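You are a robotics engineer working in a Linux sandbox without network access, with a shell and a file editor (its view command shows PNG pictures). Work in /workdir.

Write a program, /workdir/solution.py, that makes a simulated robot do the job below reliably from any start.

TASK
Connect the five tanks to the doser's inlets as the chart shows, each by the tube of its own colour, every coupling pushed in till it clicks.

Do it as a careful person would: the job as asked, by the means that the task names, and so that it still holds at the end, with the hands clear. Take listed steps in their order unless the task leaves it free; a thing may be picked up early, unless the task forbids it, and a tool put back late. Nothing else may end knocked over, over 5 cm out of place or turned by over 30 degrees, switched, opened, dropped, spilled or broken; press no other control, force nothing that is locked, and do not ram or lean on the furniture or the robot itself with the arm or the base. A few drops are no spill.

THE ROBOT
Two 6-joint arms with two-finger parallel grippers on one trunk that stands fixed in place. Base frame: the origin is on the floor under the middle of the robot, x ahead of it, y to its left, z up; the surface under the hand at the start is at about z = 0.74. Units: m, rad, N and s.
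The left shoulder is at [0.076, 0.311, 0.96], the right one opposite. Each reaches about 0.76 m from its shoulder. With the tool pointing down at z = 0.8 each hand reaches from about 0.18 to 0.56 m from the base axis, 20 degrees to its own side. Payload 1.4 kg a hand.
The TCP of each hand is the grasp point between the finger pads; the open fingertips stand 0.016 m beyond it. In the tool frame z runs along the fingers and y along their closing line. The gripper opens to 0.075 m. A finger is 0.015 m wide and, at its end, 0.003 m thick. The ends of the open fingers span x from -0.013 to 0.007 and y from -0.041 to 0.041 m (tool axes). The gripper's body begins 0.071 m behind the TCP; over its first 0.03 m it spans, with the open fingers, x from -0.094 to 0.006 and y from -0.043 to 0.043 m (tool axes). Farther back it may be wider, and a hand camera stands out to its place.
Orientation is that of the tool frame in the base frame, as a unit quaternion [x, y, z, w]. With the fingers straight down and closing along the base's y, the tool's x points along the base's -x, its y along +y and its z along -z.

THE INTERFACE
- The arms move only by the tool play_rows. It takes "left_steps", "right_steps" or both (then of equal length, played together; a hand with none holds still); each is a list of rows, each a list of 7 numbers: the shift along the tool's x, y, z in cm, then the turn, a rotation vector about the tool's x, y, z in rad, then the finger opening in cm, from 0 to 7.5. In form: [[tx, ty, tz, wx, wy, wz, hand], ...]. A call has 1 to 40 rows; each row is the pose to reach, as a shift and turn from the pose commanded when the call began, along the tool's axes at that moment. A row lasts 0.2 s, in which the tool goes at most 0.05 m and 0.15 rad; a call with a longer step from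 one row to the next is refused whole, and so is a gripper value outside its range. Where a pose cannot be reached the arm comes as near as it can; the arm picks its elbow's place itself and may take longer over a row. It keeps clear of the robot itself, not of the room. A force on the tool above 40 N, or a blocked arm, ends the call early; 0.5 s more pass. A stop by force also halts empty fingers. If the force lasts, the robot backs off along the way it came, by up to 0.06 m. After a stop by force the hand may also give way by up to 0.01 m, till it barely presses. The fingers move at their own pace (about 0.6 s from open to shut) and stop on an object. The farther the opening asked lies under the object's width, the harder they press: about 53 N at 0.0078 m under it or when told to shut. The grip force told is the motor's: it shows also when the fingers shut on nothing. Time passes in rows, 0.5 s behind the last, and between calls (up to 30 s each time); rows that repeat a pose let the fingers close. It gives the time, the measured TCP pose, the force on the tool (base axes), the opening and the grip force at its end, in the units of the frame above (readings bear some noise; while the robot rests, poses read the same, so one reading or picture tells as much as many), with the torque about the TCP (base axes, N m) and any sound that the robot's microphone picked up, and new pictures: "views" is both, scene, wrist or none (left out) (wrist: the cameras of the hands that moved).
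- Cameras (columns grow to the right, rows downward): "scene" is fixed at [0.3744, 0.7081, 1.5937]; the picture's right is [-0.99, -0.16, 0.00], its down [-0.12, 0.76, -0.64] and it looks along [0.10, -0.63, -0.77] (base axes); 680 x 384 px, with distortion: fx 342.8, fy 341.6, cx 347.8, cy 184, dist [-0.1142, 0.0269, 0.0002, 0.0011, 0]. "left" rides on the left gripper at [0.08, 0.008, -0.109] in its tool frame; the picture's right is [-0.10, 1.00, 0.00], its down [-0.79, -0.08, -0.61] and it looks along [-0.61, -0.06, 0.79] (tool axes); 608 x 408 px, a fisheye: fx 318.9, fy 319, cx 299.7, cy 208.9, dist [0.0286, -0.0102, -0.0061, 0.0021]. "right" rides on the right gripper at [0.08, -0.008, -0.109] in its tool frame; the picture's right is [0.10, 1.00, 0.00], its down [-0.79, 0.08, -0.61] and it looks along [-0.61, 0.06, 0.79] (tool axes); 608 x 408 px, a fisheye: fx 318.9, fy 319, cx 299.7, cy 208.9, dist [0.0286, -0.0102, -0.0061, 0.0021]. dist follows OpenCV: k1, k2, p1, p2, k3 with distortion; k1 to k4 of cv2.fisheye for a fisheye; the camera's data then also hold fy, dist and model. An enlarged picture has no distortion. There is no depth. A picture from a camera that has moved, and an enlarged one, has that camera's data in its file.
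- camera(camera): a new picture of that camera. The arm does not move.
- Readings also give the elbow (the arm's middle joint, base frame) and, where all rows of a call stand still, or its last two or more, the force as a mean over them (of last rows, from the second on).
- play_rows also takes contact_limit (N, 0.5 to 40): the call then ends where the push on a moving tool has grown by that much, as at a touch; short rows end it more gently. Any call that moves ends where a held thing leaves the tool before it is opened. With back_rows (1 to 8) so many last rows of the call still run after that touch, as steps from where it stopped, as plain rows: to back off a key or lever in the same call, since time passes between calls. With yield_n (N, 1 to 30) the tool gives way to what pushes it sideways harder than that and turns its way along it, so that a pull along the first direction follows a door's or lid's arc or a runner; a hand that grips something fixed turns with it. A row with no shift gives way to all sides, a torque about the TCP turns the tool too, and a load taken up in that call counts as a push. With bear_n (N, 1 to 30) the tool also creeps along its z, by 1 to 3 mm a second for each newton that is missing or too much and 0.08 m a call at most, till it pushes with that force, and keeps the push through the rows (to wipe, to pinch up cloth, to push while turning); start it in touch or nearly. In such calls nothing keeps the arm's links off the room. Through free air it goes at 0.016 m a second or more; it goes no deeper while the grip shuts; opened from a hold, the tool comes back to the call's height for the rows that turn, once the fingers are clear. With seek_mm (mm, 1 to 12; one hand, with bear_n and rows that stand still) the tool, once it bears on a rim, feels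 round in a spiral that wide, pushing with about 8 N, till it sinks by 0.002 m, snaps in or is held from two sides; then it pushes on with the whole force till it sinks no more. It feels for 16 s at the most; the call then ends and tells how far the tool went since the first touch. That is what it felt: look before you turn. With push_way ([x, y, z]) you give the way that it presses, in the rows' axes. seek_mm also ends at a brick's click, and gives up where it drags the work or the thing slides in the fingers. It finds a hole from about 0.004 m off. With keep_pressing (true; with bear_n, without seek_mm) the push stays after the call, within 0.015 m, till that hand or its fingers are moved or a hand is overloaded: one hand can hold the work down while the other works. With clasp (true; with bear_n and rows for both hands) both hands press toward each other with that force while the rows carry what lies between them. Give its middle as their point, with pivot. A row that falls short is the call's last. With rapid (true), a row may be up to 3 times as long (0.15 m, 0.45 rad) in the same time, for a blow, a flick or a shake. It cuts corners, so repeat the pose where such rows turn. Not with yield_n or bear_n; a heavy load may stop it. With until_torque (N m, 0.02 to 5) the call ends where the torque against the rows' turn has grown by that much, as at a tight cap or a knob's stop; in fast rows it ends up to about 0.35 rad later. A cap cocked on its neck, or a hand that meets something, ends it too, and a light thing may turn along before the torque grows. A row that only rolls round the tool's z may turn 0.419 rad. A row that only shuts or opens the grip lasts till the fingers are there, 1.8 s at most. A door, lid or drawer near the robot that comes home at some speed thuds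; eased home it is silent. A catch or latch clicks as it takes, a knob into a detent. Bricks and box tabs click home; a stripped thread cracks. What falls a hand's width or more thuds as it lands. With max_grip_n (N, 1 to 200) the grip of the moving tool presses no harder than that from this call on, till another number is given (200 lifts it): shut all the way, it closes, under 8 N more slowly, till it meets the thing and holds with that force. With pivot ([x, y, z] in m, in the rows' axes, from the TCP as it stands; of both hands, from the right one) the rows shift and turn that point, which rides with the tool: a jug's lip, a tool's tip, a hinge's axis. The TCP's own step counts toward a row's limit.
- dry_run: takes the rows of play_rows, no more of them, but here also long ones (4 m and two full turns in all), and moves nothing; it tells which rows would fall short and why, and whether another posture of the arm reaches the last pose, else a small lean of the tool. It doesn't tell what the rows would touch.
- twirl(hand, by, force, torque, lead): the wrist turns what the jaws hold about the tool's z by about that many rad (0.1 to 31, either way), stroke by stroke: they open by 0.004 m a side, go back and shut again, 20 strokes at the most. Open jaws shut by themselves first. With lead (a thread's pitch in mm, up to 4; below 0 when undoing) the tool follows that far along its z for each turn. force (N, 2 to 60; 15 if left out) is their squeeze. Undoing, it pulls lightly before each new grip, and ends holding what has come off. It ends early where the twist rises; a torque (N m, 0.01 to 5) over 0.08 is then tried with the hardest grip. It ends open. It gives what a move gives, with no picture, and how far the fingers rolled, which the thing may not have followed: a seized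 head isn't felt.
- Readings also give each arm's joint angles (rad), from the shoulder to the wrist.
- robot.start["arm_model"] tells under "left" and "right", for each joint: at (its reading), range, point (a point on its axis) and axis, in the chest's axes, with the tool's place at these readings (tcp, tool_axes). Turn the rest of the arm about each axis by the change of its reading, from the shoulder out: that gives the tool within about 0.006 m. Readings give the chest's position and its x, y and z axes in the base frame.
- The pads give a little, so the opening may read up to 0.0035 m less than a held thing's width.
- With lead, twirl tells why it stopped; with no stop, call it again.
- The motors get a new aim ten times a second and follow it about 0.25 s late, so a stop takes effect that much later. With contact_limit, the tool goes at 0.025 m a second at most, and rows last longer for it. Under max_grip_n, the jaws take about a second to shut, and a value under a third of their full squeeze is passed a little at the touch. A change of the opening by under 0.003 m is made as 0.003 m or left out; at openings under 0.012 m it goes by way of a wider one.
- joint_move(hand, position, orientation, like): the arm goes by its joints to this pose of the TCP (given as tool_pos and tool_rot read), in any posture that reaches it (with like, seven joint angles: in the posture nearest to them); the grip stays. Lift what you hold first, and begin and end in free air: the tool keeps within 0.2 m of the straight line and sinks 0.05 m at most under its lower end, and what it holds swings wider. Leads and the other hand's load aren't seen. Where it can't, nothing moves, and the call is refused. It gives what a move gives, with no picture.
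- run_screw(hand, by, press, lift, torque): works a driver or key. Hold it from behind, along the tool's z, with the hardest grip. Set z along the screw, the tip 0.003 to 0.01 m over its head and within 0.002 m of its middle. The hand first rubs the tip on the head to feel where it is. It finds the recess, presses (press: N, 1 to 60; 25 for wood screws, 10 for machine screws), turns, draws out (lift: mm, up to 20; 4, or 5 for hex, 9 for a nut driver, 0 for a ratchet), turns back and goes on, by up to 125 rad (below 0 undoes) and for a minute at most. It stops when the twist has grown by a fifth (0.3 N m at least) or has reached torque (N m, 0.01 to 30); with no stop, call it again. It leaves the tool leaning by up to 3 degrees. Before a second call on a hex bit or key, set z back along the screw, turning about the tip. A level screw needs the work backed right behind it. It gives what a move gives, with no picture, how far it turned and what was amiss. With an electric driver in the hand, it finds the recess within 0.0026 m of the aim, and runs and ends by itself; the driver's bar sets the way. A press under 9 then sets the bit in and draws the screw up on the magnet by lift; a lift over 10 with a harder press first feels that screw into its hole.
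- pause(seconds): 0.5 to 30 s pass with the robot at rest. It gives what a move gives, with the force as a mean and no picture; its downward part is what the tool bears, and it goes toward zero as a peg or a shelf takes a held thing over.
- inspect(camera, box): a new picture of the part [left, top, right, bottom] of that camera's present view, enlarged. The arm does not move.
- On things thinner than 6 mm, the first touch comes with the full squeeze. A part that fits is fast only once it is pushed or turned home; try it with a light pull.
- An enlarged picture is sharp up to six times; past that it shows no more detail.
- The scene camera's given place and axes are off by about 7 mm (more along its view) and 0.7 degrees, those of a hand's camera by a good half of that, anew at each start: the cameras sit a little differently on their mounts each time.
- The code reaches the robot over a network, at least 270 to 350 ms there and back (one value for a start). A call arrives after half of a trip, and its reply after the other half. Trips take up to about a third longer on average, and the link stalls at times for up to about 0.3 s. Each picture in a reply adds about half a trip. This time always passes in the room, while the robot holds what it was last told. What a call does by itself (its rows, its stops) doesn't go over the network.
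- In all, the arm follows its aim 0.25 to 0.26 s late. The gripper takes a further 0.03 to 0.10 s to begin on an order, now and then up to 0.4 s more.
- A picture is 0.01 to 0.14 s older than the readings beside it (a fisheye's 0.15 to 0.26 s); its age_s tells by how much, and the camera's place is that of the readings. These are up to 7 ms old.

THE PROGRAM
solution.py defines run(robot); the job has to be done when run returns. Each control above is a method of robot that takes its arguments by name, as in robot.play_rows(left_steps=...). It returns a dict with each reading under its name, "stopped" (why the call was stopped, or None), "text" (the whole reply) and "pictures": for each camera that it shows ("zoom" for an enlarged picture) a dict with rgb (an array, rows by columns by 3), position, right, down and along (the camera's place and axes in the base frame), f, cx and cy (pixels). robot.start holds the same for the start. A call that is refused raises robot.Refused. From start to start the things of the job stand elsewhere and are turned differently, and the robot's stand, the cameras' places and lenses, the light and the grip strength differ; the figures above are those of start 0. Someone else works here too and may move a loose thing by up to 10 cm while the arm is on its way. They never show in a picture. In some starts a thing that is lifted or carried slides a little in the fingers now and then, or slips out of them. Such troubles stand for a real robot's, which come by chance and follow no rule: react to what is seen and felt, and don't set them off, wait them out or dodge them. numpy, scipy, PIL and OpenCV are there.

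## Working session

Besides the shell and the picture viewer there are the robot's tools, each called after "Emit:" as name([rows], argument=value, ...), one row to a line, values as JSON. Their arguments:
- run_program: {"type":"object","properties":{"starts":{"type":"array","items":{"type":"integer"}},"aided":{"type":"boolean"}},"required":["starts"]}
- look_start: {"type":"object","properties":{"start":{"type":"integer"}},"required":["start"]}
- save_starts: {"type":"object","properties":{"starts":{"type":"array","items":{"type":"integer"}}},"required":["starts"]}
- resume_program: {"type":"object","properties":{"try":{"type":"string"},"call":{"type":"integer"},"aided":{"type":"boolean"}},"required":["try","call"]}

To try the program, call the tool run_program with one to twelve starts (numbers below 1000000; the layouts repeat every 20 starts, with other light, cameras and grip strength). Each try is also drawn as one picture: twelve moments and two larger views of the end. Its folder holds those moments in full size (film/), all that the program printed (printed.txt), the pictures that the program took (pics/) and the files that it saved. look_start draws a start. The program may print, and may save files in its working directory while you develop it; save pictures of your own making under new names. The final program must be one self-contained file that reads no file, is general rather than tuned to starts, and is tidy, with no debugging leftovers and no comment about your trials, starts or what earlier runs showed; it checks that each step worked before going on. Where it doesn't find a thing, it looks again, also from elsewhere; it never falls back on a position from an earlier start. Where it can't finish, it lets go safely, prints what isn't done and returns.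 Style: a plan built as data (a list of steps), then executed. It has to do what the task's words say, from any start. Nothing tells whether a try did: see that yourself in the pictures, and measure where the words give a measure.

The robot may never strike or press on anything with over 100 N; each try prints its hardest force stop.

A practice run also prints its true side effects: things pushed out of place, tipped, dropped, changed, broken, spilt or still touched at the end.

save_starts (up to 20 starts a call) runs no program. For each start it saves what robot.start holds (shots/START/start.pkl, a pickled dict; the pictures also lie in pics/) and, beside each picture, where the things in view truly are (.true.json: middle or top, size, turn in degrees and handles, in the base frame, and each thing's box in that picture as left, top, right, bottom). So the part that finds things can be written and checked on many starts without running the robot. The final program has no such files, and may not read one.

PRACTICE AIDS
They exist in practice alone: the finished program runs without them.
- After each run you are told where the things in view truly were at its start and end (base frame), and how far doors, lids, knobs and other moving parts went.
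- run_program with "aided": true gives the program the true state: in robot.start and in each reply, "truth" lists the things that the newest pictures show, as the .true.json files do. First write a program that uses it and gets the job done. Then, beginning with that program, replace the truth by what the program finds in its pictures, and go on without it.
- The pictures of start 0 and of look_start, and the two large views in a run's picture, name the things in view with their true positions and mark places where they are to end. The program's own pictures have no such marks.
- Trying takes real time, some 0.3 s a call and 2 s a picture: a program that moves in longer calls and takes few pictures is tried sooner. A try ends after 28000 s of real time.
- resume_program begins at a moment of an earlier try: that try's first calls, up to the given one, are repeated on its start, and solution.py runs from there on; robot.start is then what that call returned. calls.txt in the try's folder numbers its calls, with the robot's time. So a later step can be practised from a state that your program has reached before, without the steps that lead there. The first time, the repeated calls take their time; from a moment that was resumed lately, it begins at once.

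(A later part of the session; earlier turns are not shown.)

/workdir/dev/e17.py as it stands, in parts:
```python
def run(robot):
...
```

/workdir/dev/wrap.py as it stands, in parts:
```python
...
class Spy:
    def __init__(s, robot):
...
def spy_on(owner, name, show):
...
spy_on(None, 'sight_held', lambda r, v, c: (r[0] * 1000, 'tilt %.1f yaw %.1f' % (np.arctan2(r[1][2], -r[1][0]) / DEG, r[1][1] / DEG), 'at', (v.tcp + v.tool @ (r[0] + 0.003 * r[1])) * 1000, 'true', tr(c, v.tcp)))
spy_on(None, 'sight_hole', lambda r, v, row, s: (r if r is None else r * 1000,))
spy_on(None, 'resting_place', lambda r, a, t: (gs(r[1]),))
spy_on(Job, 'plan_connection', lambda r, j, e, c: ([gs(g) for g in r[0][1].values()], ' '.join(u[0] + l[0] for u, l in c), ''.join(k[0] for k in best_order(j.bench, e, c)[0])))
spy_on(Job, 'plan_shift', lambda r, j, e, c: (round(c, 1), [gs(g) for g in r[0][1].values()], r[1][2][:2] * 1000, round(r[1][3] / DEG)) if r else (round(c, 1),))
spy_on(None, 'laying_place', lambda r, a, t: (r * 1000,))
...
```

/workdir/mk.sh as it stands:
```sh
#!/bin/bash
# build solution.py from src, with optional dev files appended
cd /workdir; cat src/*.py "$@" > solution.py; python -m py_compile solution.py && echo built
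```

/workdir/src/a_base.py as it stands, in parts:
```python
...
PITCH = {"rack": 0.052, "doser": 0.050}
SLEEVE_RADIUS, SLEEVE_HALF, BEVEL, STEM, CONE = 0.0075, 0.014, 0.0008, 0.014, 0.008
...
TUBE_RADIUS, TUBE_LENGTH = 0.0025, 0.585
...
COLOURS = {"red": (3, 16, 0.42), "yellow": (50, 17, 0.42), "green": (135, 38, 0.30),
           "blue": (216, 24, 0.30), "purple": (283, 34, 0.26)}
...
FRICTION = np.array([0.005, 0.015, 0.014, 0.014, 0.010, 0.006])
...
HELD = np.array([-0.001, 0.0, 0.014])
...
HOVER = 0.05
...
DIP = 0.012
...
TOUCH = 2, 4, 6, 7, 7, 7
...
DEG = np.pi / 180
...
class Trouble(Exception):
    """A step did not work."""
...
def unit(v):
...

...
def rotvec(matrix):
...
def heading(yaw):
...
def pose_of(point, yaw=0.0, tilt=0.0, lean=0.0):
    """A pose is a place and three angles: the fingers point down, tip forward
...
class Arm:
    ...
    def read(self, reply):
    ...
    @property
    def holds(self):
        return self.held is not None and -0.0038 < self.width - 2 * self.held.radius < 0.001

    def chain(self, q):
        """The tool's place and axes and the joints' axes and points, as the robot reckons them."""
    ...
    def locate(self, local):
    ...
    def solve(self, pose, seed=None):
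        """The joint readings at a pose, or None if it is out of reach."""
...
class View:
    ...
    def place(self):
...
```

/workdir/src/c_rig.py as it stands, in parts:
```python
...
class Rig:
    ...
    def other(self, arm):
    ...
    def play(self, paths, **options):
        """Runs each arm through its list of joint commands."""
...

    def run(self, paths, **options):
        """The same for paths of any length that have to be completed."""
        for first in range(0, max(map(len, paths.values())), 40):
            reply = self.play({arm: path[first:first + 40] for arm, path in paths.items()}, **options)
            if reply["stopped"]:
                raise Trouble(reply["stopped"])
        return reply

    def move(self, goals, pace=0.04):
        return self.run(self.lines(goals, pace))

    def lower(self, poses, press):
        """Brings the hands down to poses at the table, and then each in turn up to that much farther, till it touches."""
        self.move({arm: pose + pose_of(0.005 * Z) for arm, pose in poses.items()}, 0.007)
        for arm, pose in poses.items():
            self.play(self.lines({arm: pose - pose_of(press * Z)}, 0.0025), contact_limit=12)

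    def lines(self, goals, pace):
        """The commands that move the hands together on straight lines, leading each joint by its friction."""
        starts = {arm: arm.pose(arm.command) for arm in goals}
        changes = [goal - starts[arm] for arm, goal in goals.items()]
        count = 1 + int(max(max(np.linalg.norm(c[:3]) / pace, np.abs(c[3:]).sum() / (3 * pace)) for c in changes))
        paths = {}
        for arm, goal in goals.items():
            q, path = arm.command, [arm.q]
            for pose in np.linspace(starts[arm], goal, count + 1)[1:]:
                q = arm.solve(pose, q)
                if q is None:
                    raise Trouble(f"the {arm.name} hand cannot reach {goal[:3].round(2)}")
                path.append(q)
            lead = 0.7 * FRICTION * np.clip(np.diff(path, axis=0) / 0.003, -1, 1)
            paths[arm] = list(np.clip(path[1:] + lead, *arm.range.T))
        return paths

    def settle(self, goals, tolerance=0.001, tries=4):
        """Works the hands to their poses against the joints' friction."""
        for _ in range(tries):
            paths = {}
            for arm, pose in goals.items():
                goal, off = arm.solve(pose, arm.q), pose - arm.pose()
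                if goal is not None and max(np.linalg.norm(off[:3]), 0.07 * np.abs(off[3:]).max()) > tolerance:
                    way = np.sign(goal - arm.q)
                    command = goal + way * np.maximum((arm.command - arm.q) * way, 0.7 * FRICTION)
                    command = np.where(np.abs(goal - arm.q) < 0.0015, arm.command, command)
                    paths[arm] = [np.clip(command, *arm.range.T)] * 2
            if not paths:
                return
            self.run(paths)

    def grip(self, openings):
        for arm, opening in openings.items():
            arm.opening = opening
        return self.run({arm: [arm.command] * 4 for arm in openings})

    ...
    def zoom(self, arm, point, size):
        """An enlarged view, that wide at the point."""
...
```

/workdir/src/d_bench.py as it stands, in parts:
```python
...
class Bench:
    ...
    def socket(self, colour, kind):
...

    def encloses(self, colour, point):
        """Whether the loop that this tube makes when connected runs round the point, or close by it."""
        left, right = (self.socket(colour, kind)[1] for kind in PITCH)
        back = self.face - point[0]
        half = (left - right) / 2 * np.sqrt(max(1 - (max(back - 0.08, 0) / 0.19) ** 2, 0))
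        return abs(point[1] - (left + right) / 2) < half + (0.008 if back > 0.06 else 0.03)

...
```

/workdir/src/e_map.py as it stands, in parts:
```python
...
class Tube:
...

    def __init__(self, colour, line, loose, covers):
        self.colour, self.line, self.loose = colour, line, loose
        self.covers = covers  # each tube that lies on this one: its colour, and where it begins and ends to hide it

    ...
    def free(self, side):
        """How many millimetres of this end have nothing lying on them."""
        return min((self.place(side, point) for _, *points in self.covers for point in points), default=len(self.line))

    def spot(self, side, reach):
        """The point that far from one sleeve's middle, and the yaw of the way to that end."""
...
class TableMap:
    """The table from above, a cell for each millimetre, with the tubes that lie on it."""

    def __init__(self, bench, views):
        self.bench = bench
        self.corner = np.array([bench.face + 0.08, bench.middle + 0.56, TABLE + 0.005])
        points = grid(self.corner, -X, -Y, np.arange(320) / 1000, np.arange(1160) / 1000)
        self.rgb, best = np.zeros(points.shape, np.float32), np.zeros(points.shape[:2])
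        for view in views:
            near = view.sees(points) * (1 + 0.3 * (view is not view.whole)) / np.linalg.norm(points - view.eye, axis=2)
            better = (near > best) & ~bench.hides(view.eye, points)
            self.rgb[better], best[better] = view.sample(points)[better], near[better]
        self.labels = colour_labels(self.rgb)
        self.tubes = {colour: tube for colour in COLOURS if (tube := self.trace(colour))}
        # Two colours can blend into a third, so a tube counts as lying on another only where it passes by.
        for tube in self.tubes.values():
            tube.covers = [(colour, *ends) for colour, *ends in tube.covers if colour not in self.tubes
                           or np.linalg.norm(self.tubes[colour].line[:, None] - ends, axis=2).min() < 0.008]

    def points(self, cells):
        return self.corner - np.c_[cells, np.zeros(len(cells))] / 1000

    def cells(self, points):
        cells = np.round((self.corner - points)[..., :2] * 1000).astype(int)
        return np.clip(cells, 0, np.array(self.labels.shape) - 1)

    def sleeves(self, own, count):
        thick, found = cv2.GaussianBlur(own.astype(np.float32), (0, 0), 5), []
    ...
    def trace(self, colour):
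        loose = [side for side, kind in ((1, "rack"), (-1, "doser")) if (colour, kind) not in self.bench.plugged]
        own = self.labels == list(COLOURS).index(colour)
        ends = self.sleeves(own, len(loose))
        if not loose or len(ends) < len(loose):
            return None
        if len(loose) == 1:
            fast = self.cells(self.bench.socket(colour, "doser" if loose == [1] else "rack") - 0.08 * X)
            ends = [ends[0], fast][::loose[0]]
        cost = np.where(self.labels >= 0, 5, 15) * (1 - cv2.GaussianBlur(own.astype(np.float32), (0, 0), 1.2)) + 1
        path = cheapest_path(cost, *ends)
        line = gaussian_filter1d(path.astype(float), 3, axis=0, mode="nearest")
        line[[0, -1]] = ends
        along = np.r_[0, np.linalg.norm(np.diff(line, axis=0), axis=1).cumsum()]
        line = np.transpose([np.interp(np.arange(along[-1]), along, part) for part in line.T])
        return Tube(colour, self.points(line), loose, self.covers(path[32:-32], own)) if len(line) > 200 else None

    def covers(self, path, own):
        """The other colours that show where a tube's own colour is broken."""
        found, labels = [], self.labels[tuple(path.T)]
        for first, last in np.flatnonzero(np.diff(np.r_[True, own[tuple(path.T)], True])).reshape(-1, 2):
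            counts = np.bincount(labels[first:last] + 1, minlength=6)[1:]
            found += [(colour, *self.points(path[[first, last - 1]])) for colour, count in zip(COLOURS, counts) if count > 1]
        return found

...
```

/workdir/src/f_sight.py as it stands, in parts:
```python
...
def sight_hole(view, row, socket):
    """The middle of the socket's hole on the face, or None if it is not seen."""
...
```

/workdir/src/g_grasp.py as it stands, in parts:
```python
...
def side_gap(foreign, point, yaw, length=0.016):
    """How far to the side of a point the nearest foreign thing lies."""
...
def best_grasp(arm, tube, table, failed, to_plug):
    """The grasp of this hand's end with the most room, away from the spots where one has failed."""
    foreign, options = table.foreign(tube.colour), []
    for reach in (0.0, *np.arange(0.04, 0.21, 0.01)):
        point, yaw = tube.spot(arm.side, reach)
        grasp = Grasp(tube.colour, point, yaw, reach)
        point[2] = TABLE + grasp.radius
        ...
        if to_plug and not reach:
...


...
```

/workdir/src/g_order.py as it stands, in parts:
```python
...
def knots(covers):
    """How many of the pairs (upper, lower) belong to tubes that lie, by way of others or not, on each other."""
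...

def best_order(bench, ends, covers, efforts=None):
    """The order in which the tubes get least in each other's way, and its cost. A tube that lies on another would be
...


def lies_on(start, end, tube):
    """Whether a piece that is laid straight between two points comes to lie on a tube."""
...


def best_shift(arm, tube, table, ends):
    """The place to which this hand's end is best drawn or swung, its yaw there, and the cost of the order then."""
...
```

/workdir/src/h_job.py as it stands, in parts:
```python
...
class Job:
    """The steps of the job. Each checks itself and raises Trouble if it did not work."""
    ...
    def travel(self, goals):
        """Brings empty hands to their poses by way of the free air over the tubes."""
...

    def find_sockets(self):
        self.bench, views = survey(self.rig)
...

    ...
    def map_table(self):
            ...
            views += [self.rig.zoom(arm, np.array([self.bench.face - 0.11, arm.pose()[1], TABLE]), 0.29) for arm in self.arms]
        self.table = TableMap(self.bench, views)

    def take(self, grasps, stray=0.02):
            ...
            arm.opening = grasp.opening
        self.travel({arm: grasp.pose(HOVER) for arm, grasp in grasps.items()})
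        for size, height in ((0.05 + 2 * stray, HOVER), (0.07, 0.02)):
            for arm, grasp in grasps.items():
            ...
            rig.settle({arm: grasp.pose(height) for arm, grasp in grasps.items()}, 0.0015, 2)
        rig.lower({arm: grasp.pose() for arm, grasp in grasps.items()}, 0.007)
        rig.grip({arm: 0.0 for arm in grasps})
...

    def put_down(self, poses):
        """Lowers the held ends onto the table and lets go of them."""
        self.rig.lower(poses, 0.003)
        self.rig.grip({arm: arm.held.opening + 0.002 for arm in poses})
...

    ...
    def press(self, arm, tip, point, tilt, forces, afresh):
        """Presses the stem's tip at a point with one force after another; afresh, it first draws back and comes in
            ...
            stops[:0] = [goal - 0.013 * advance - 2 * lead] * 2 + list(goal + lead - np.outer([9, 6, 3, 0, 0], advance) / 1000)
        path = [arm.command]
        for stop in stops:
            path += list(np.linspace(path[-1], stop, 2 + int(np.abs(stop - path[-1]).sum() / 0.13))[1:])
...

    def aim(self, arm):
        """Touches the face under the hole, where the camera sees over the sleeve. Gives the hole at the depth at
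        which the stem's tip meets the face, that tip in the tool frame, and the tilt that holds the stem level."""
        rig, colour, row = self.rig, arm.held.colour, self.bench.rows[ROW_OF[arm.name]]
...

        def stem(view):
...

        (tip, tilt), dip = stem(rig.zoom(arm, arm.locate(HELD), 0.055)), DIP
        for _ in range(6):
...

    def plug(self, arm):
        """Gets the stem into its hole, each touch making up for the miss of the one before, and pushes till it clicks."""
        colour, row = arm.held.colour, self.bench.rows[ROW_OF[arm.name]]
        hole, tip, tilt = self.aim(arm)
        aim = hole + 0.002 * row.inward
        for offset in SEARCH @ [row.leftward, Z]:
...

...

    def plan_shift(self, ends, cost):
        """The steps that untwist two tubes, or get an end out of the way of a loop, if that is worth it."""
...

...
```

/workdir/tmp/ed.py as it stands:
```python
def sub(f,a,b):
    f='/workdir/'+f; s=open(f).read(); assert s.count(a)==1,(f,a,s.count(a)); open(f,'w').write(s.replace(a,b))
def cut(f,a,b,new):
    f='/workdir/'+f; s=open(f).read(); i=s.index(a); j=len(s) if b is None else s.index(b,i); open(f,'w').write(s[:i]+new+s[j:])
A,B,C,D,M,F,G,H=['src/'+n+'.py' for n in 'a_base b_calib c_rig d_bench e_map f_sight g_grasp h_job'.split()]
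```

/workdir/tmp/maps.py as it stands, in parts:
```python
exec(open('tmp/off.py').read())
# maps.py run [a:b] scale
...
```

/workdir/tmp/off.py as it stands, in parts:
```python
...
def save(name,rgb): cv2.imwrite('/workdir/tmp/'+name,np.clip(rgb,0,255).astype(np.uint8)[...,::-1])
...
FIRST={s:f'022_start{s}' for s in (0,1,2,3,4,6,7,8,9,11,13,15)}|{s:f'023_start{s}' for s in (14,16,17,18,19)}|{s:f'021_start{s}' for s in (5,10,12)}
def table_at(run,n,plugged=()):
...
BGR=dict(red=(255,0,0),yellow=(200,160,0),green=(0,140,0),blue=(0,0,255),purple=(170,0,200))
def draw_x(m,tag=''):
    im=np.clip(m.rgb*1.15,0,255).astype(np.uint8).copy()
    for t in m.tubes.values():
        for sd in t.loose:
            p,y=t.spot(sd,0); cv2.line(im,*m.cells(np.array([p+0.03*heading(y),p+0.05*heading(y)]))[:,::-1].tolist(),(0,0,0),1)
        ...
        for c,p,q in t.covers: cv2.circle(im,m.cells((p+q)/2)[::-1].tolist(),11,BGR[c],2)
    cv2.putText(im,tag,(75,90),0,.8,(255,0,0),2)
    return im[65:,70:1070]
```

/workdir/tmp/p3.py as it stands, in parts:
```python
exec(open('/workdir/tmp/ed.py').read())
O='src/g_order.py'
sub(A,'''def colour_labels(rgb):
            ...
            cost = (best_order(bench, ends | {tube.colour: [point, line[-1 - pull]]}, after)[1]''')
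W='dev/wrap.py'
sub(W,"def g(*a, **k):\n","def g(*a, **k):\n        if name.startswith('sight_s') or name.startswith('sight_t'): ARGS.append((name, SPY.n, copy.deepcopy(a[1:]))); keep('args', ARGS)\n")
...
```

View /workdir/tmp/a.jpg

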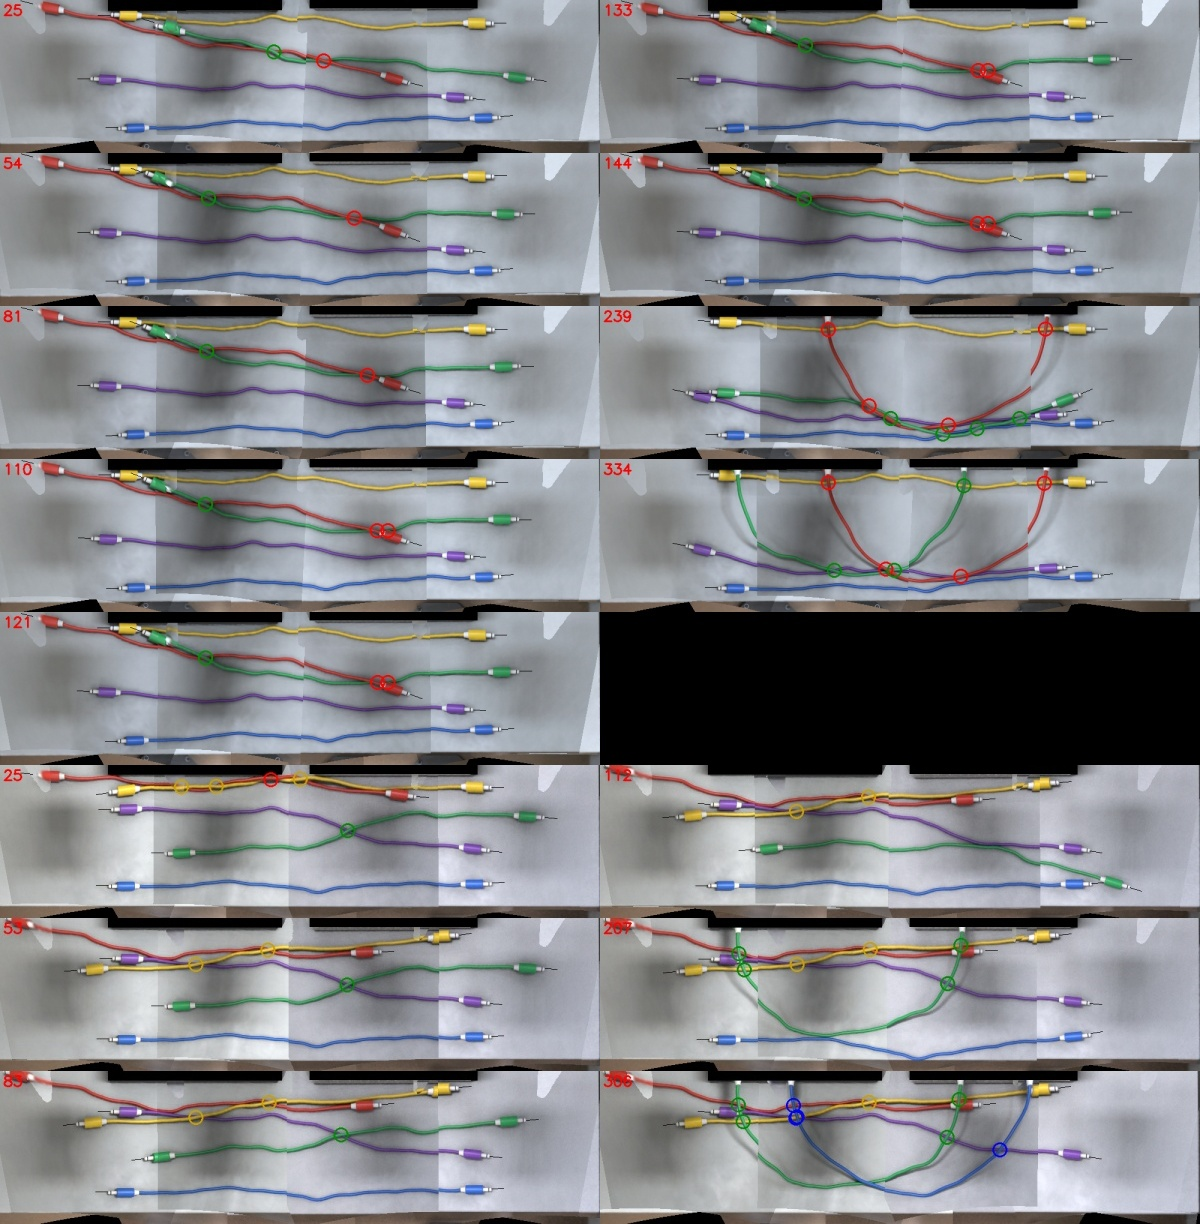

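```bash
cd /workdir && cat > tmp/p4.py <<'E'
exec(open('/workdir/tmp/ed.py').read())
O='src/g_order.py'
cut(O,'def best_order','def lies_on','''def best_order(bench, lines, covers, barred=()):
    """The order in which the tubes get least in each other's way, and its cost. A tube that lies on another would be
    carried off with it. A sleeve is hard to grip beside another tube, at the foot of a panel or inside a loop."""
    colours = list(lines)
    points = np.array([line[np.linspace(0, len(line) - 1, 60).astype(int)] for line in lines.values()])
    ends, thickness = points[:, [0, -1]], np.r_[[SLEEVE_RADIUS] * 2, [TUBE_RADIUS] * 56, [SLEEVE_RADIUS] * 2]
    back = bench.face - ends[..., 0]
    cramped = ((back < 0.03) & (np.abs(ends[..., 1] - bench.middle) < 0.33)).sum(1)
    gaps = (np.linalg.norm(ends[:, :, None, None] - points, axis=4) - thickness).min(3)
    # The price of taking the tube of each row before that of each column.
    price = np.clip(500 * (0.018 - gaps), 0, 4).sum(1) + 0.5 * cramped + 0.05 * (back.sum(1) > back.sum(1)[:, None])
    price += [(bench.encloses(colour, ends) * np.where(back < 0.08, 4, 1.5)).sum(1) for colour in colours]
    for upper, lower in covers:
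        price[colours.index(lower), colours.index(upper)] += 20
    orders, (firsts, laters) = np.array(list(itertools.permutations(range(len(lines))))), np.triu_indices(len(lines), 1)
    costs = price[orders[:, firsts], orders[:, laters]].sum(1) + 1000 * np.isin(colours, barred)[orders[:, 0]]
    return [colours[k] for k in orders[costs.argmin()]], costs.min() + 10 * knots(covers) + 4 * cramped.sum()


''')
cut(O,'def best_shift',None,'''def best_shift(arm, grasp, table):
    """Where the grasped end is best drawn or swung to: the cost of the order then, the place and its yaw there."""
    bench, tube, foreign = table.bench, table.tubes[grasp.colour], table.foreign(grasp.colour)
    line, lines = tube.line[::arm.side], {colour: other.line for colour, other in table.tubes.items()}
    pivot = int(np.clip(tube.free(arm.side) - 12, 20, min(280 + 600 * grasp.reach, len(line) - 170)))
    covers = [(upper, lower, tube.place(arm.side, point) if upper == tube.colour else pivot)
              for upper, lower, point in table.covers]
    drag = 0.005 + 0.003 * sum(tube.colour in cover[:2] for cover in covers)
    options = [(np.inf, None, None)]
    for turn, pull in itertools.product(np.arange(-28, 29, 2) * DEG, range(0, 170, 15)):
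        yaw = arm.side * 90 * DEG + turn
        piece = line[pivot] + np.outer(np.arange(pivot + pull, 0, -1) / 1000, heading(yaw))
        swung = abs(np.cross(unit(line[0] - line[pivot]), piece[0] - line[0])[2]) > 0.025
        if (not bench.holds(piece[0]) or (swung and pivot < 1000 * grasp.reach + 30)
                or any(np.diff(bench.encloses(colour, np.array([line[0], piece[0]]), 0)) for colour in bench.connected)):
            continue
        after = [(upper, lower) for upper, lower, place in covers if place >= pivot or not swung]
        after += [(tube.colour, other.colour) for other in table.tubes.values() if other is not tube
                  and lies_on(piece, other) and (swung or (tube.colour, other.colour) not in after)]
        cost = (best_order(bench, lines | {tube.colour: np.r_[piece, line[pivot:len(line) - pull]]}, after)[1]
                + 100 * max(0.02 - side_gap(foreign, piece[0], yaw, 0.03), 0) + 4 * abs(piece[0, 0] - line[0, 0])
                + drag * pull + 0.3 * abs(turn) + 20 * max(piece[0, 0] + 0.06 - bench.face, 0))
        options.append((cost, piece[0], yaw))
    return min(options, key=lambda option: option[0])
''')
cut(O,'def lies_on','def best_shift','''def lies_on(piece, tube):
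    """Whether a piece of tube, laid down from its last point to its first, comes to lie on that tube."""
    x, y = tube.line[tube.line[:, 1].argsort(), :2].T
    beside = (piece[:, 1] > y[0] - 0.02) & (piece[:, 1] < y[-1] + 0.02)
    aside = piece[:, 0] - np.interp(piece[:, 1], y, x)
    close = (beside & (np.abs(aside) < 0.005))[:2 * len(piece) // 3]
    return close.any() or (beside.any() and aside[beside][0] * aside[beside][-1] < 0)


''')
cut(D,'    def encloses','    def holds','''    def encloses(self, colour, points, margin=1):
        """Which points the loop that this tube makes when connected runs round or, with a margin, close by."""
        left, right = (self.socket(colour, kind)[1] for kind in PITCH)
        back = self.face - points[..., 0]
        half = (left - right) / 2 * np.sqrt(1 - np.clip((back - 0.08) / 0.19, 0, 1) ** 2)
        return np.abs(points[..., 1] - (left + right) / 2) < half + margin * np.where(back > 0.06, 0.008, 0.03)

''')
# map: covers and their memory
sub(M,'    def __init__(self, bench, views):\n','    def __init__(self, bench, views, earlier=None):\n')
cut(M,'''        # Two colours can blend''','    def points','''        # Two colours can blend into a third, so a tube counts as lying on another only where it passes by.
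        self.covers = [(upper, lower, first) for lower, tube in self.tubes.items() for upper, first, last in tube.breaks
                       if self.passes(upper, first) or self.passes(upper, last)]
        # A crossing that a loop has come to hide is still there.
        self.covers += [(upper, lower, point) for upper, lower, point in (earlier.covers if earlier else ())
                        if self.passes(upper, point) and self.passes(lower, point)
                        and any(colour in bench.connected and np.linalg.norm(first - point) < 0.025
                                for colour, first, _ in self.tubes[lower].breaks)]

    def passes(self, colour, point):
        return colour in self.tubes and np.linalg.norm(self.tubes[colour].line - point, axis=1).min() < 0.008

''')
sub(M,'def __init__(self, colour, line, loose, covers):','def __init__(self, colour, line, loose, breaks):')
sub(M,'self.covers = covers  # each tube that lies on this one: its colour, and where it begins and ends to hide it','self.breaks = breaks  # each colour that hides this tube, and where it begins and ends to do so')
sub(M,'for _, *points in self.covers for','for _, *points in self.breaks for')
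sub(M,'self.covers(path[32:-32], own)','self.breaks(path[32:-32], own)')
sub(M,'def covers(self, path, own)','def breaks(self, path, own)')
sub(G,'np.arange(0.04, 0.21, 0.01)','np.arange(0.04, 0.21 if to_plug else 0.30, 0.01)')
# rig
cut(C,'    def run(self, paths','    def settle','''    def run(self, paths, **options):
        """The same for paths of any length, with rows put in between where a step is too long."""
        paths, parts = {arm: np.array([arm.command, *path]) for arm, path in paths.items()}, 1
        for arm, path in paths.items():
            tools = [arm.chain(q)[:2] for q in path]
            parts = np.maximum(parts, [np.ceil(max(np.linalg.norm(b[0] - a[0]) / 0.045, np.linalg.norm(rotvec(a[1].T @ b[1])) / 0.135))
                                       for a, b in itertools.pairwise(tools)]).astype(int)
        paths = {arm: np.concatenate([np.linspace(*path[k:k + 2], count + 1)[1:] for k, count in enumerate(parts)])
                 for arm, path in paths.items()}
        for first in range(0, parts.sum(), 40):
            reply = self.play({arm: path[first:first + 40] for arm, path in paths.items()}, **options)
            if reply["stopped"]:
                break
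        return reply

    def move(self, goals, pace=0.04):
        if stopped := self.run(self.lines(goals, pace))["stopped"]:
            raise Trouble(stopped)

    def lower(self, poses):
        """Brings the hands down to poses at the table, the last stretch one at a time and by touch."""
        self.move({arm: pose + pose_of(0.006 * Z) for arm, pose in poses.items()}, 0.007)
        for arm, pose in poses.items():
            for limit in (6, 10):
                self.run(self.lines({arm: pose - pose_of(0.014 * Z)}, 0.0025), contact_limit=limit)
                if arm.pose()[2] < pose[2] + 0.003:
                    break

    def lines(self, goals, pace):
        """The commands that move the hands together on straight lines, leading each joint by its friction."""
        starts = {arm: arm.pose(arm.command) for arm in goals}
        changes = [goal - starts[arm] for arm, goal in goals.items()]
        count = 1 + int(max(max(np.linalg.norm(c[:3]) / pace, np.abs(c[3:]).sum() / (3 * pace)) for c in changes))
        paths = {}
        for arm, goal in goals.items():
            path = [arm.q]
            for pose in np.linspace(starts[arm], goal, count + 1)[1:]:
                if (q := arm.solve(pose, path[-1])) is None:
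                    if (q := arm.solve(goal)) is None:
                        raise Trouble(f"the {arm.name} hand cannot reach {goal[:3].round(2)}")
                    path = np.linspace(arm.q, q, count + 1)
                    break
                path.append(q)
            lead = 0.7 * FRICTION * np.clip(np.diff(path, axis=0) / 0.003, -1, 1)
            paths[arm] = np.clip(path[1:] + lead, *arm.range.T)
        return paths

''')
sub(C,'        return self.run({arm: [arm.command] * 4 for arm in openings})','        self.run({arm: [arm.command] * 4 for arm in openings})')
sub(H,"rig.lower({arm: grasp.pose() for arm, grasp in grasps.items()}, 0.007)","rig.lower({arm: grasp.pose() for arm, grasp in grasps.items()})")
sub(H,"self.rig.lower(poses, 0.003)","self.rig.lower(poses)")
sub(H,"self.table = TableMap(self.bench, views)","self.table = TableMap(self.bench, views, self.table)")
sub(H,'''        self.travel({arm: grasp.pose(HOVER) for arm, grasp in grasps.items()})
''','''        self.travel({arm: grasps[arm].pose(HOVER) if arm in grasps else self.parking(arm)
                     for arm in self.arms if not arm.held})
''')
sub(H,'''    def find_sockets(self):''','''    def parking(self, arm):
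        return pose_of([self.bench.face - 0.14, np.clip(self.bench.middle, -0.05, 0.05) + arm.side * 0.4, 0.95])

    def find_sockets(self):''')
cut(H,'''        path = [arm.command]
        for stop in stops:''','    def aim','''        return "snap" in self.rig.run({arm: stops})["text"]

''')
cut(H,'''        (tip, tilt), dip = stem(''','''    def plug''','''        (tip, tilt), dip, drift = stem(rig.zoom(arm, arm.locate(HELD), 0.055)), DIP, np.zeros(3)
        for _ in range(7):
            point = socket + row.give * row.inward - dip * Z
            self.press(arm, tip, point - drift, tilt, TOUCH, True)
            miss = arm.locate(tip) - point
            deeper = miss @ row.inward
            drift += 0.7 * (miss - deeper * row.inward)
            if miss[2] < 0.003:
                row.give += deeper
                if abs(deeper) < 0.002:
                    view = rig.zoom(arm, socket - dip * Z / 2, 0.06)
                    hole = sight_hole(view, row, socket + row.give * row.inward)
                    if hole is not None:
                        return hole, *stem(view), drift
                    dip += 0.004
        raise Trouble(f"the {colour} hole in the {row.kind} is not found")

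''')
sub(H,'''that tip in the tool frame, and the tilt that holds the stem level."""''','''that tip in the tool frame, the tilt that holds the stem level, and how
        far from its aim the tip comes to rest."""''')
sub(H,'hole, tip, tilt = self.aim(arm)\n        aim = hole + 0.002 * row.inward','hole, tip, tilt, drift = self.aim(arm)\n        aim = hole + 0.002 * row.inward - drift')
cut(H,'    def plan_shift',None,'''    def plan_shift(self, cost):
        """The steps that untwist two tubes or get an end into the open, if that is worth it."""
        options = []
        for arm, tube in itertools.product(self.arms, self.table.tubes.values()):
            count = self.shifted.count((arm, tube.colour))
            if grasp := cost > 1.2 and count < 3 and best_grasp(arm, tube, self.table, self.failed, False):
                after, point, yaw = best_shift(arm, grasp, self.table)
                height = np.clip(tube.free(arm.side) / 4000, 0.02, 0.05) + 0.35 * grasp.reach
                gain = (cost - after) * (0.6 if grasp.reach else 1) - 0.2 * grasp.cost - count
                options.append((gain, [("take", {arm: grasp}), ("shift", arm, point, yaw, height)]))
        gain, steps = max(options, key=lambda option: option[0], default=(0, None))
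        if gain > 0.7:
            self.shifted += [(arm, grasp.colour) for arm, grasp in steps[0][1].items()]
            return steps

    def plan_connection(self, lines, covers):
        """The steps that connect the tube that is best taken next."""
        barred = []
        while len(barred) < len(lines):
            tube = self.table.tubes[best_order(self.bench, lines, covers, barred)[0][0]]
            grasps = {arm: best_grasp(arm, tube, self.table, self.failed, True) for arm in self.arms if arm.side in tube.loose}
            if all(grasps.values()):
                return [("take", grasps), ("lift",), *[("regrasp", arm) for arm in grasps if not grasps[arm].tilt],
                        ("present",), *[("plug", arm) for arm in grasps]]
            barred.append(tube.colour)
        raise Trouble("no tube can be taken")

    def choose(self):
        """The steps for the next tube."""
        lines = {colour: tube.line for colour, tube in self.table.tubes.items()}
        covers = [(upper, lower) for upper, lower, _ in self.table.covers]
        if len(self.bench.connected) == len(COLOURS):
            return []
        if not lines:
            raise Trouble("no loose tube is seen")
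        steps = self.plan_shift(best_order(self.bench, lines, covers)[1]) or self.plan_connection(lines, covers)
        return steps + [("map_table",), ("choose",)]
''')
W='dev/wrap.py'
sub(W,"lambda r, j, e, c: (round(c, 1)","lambda r, j, c: (round(c, 1)")
sub(W,"spy_on(None, 'sight_hole', lambda r, v, row, s: (r if r is None else r * 1000,))","spy_on(None, 'sight_hole', lambda r, v, row, s: (r if r is None else r * 1000, (r is not None) and (r - s) * 1000))")
cut('tmp/off.py','    for t in m.tubes.values():\n        for c,p,q','    cv2.putText(im,tag','''    for c,_,p in m.covers: cv2.circle(im,m.cells(p)[::-1].tolist(),11,BGR[c],2)
''')
E
python tmp/p4.py && ./mk.sh dev/wrap.py dev/e17.py
cat > tmp/w10.py <<'E'
exec(open('tmp/off.py').read())
from multiprocessing import Pool
def one(s):
    m,arms=table_at(FIRST[s],21); b=m.bench; im=draw_x(m,str(s)); t0=time.time()
    j=Job.__new__(Job); j.arms,j.bench,j.table,j.failed,j.shifted=arms,b,m,[],[]
    st=j.choose(); im=np.ascontiguousarray(im)
    o,cost=best_order(b,{c:t.line for c,t in m.tubes.items()},[c[:2] for c in m.covers])
    for a,g in st[0][1].items():
        cv2.drawMarker(im,(m.cells(g.point)[::-1]-[70,65]).tolist(),(255,255,255),0,18,2)
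        if st[1][0]=='shift': cv2.arrowedLine(im,*(m.cells(np.array([m.tubes[g.colour].spot(a.side,0)[0],st[1][2]]))[:,::-1]-[70,65]).tolist(),(255,255,0),2)
    return im,f"{s} {''.join(k[0] for k in o)} {cost:.1f} {st[1][0]} "+' '.join(f'{g.colour[0]}{a.name[0].upper()} r{g.reach*100:.0f} c{g.cost:.1f}' for a,g in st[0][1].items())+f' {time.time()-t0:.0f}s'
R=Pool(2).map(one,range(20)); ims=[r[0] for r in R]
for r in R: print(r[1])
save('a.jpg',cv2.resize(np.hstack([np.vstack(ims[:10]),np.vstack(ims[10:])]),None,fx=.65,fy=.65,interpolation=cv2.INTER_AREA))
E
OMP_NUM_THREADS=1 OPENBLAS_NUM_THREADS=1 python tmp/w10.py
```

```text
built
0 gpbyr 11.3 shift gL r0 c2.5 2s
1 gyprb 74.2 shift yL r8 c2.7 2s
2 rbygp 12.8 shift rR r0 c1.0 2s
3 yrbgp 76.7 shift yL r0 c10.3 2s
4 gbpyr 10.1 shift bL r23 c6.1 2s
5 bpygr 2.1 shift yL r0 c0.5 1s
6 rgybp 10.9 shift gL r14 c4.0 2s
7 rybpg 53.3 shift rR r0 c0.4 2s
8 pgryb 15.2 shift yL r8 c3.1 1s
9 gpyrb 13.8 shift yL r0 c1.0 2s
10 rybpg 8.8 shift rL r0 c0.0 1s
11 bpryg 2.0 lift bL r0 c0.0 bR r0 c0.4 2s
12 ygbpr 4.3 shift bL r0 c0.4 1s
13 pybgr 6.5 shift gL r22 c4.7 1s
14 brgyp 40.9 shift gL r11 c3.6 2s
15 ybprg 87.9 shift yR r0 c0.4 2s
16 yprbg 4.3 lift pL r0 c-1.0 pR r0 c1.1 2s
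17 rpygb 3.4 shift gL r0 c0.0 1s
18 rygpb 12.4 shift rL r0 c0.0 1s
19 pyrbg 5.2 lift pL r0 c-1.0 pR r0 c0.4 2s
```

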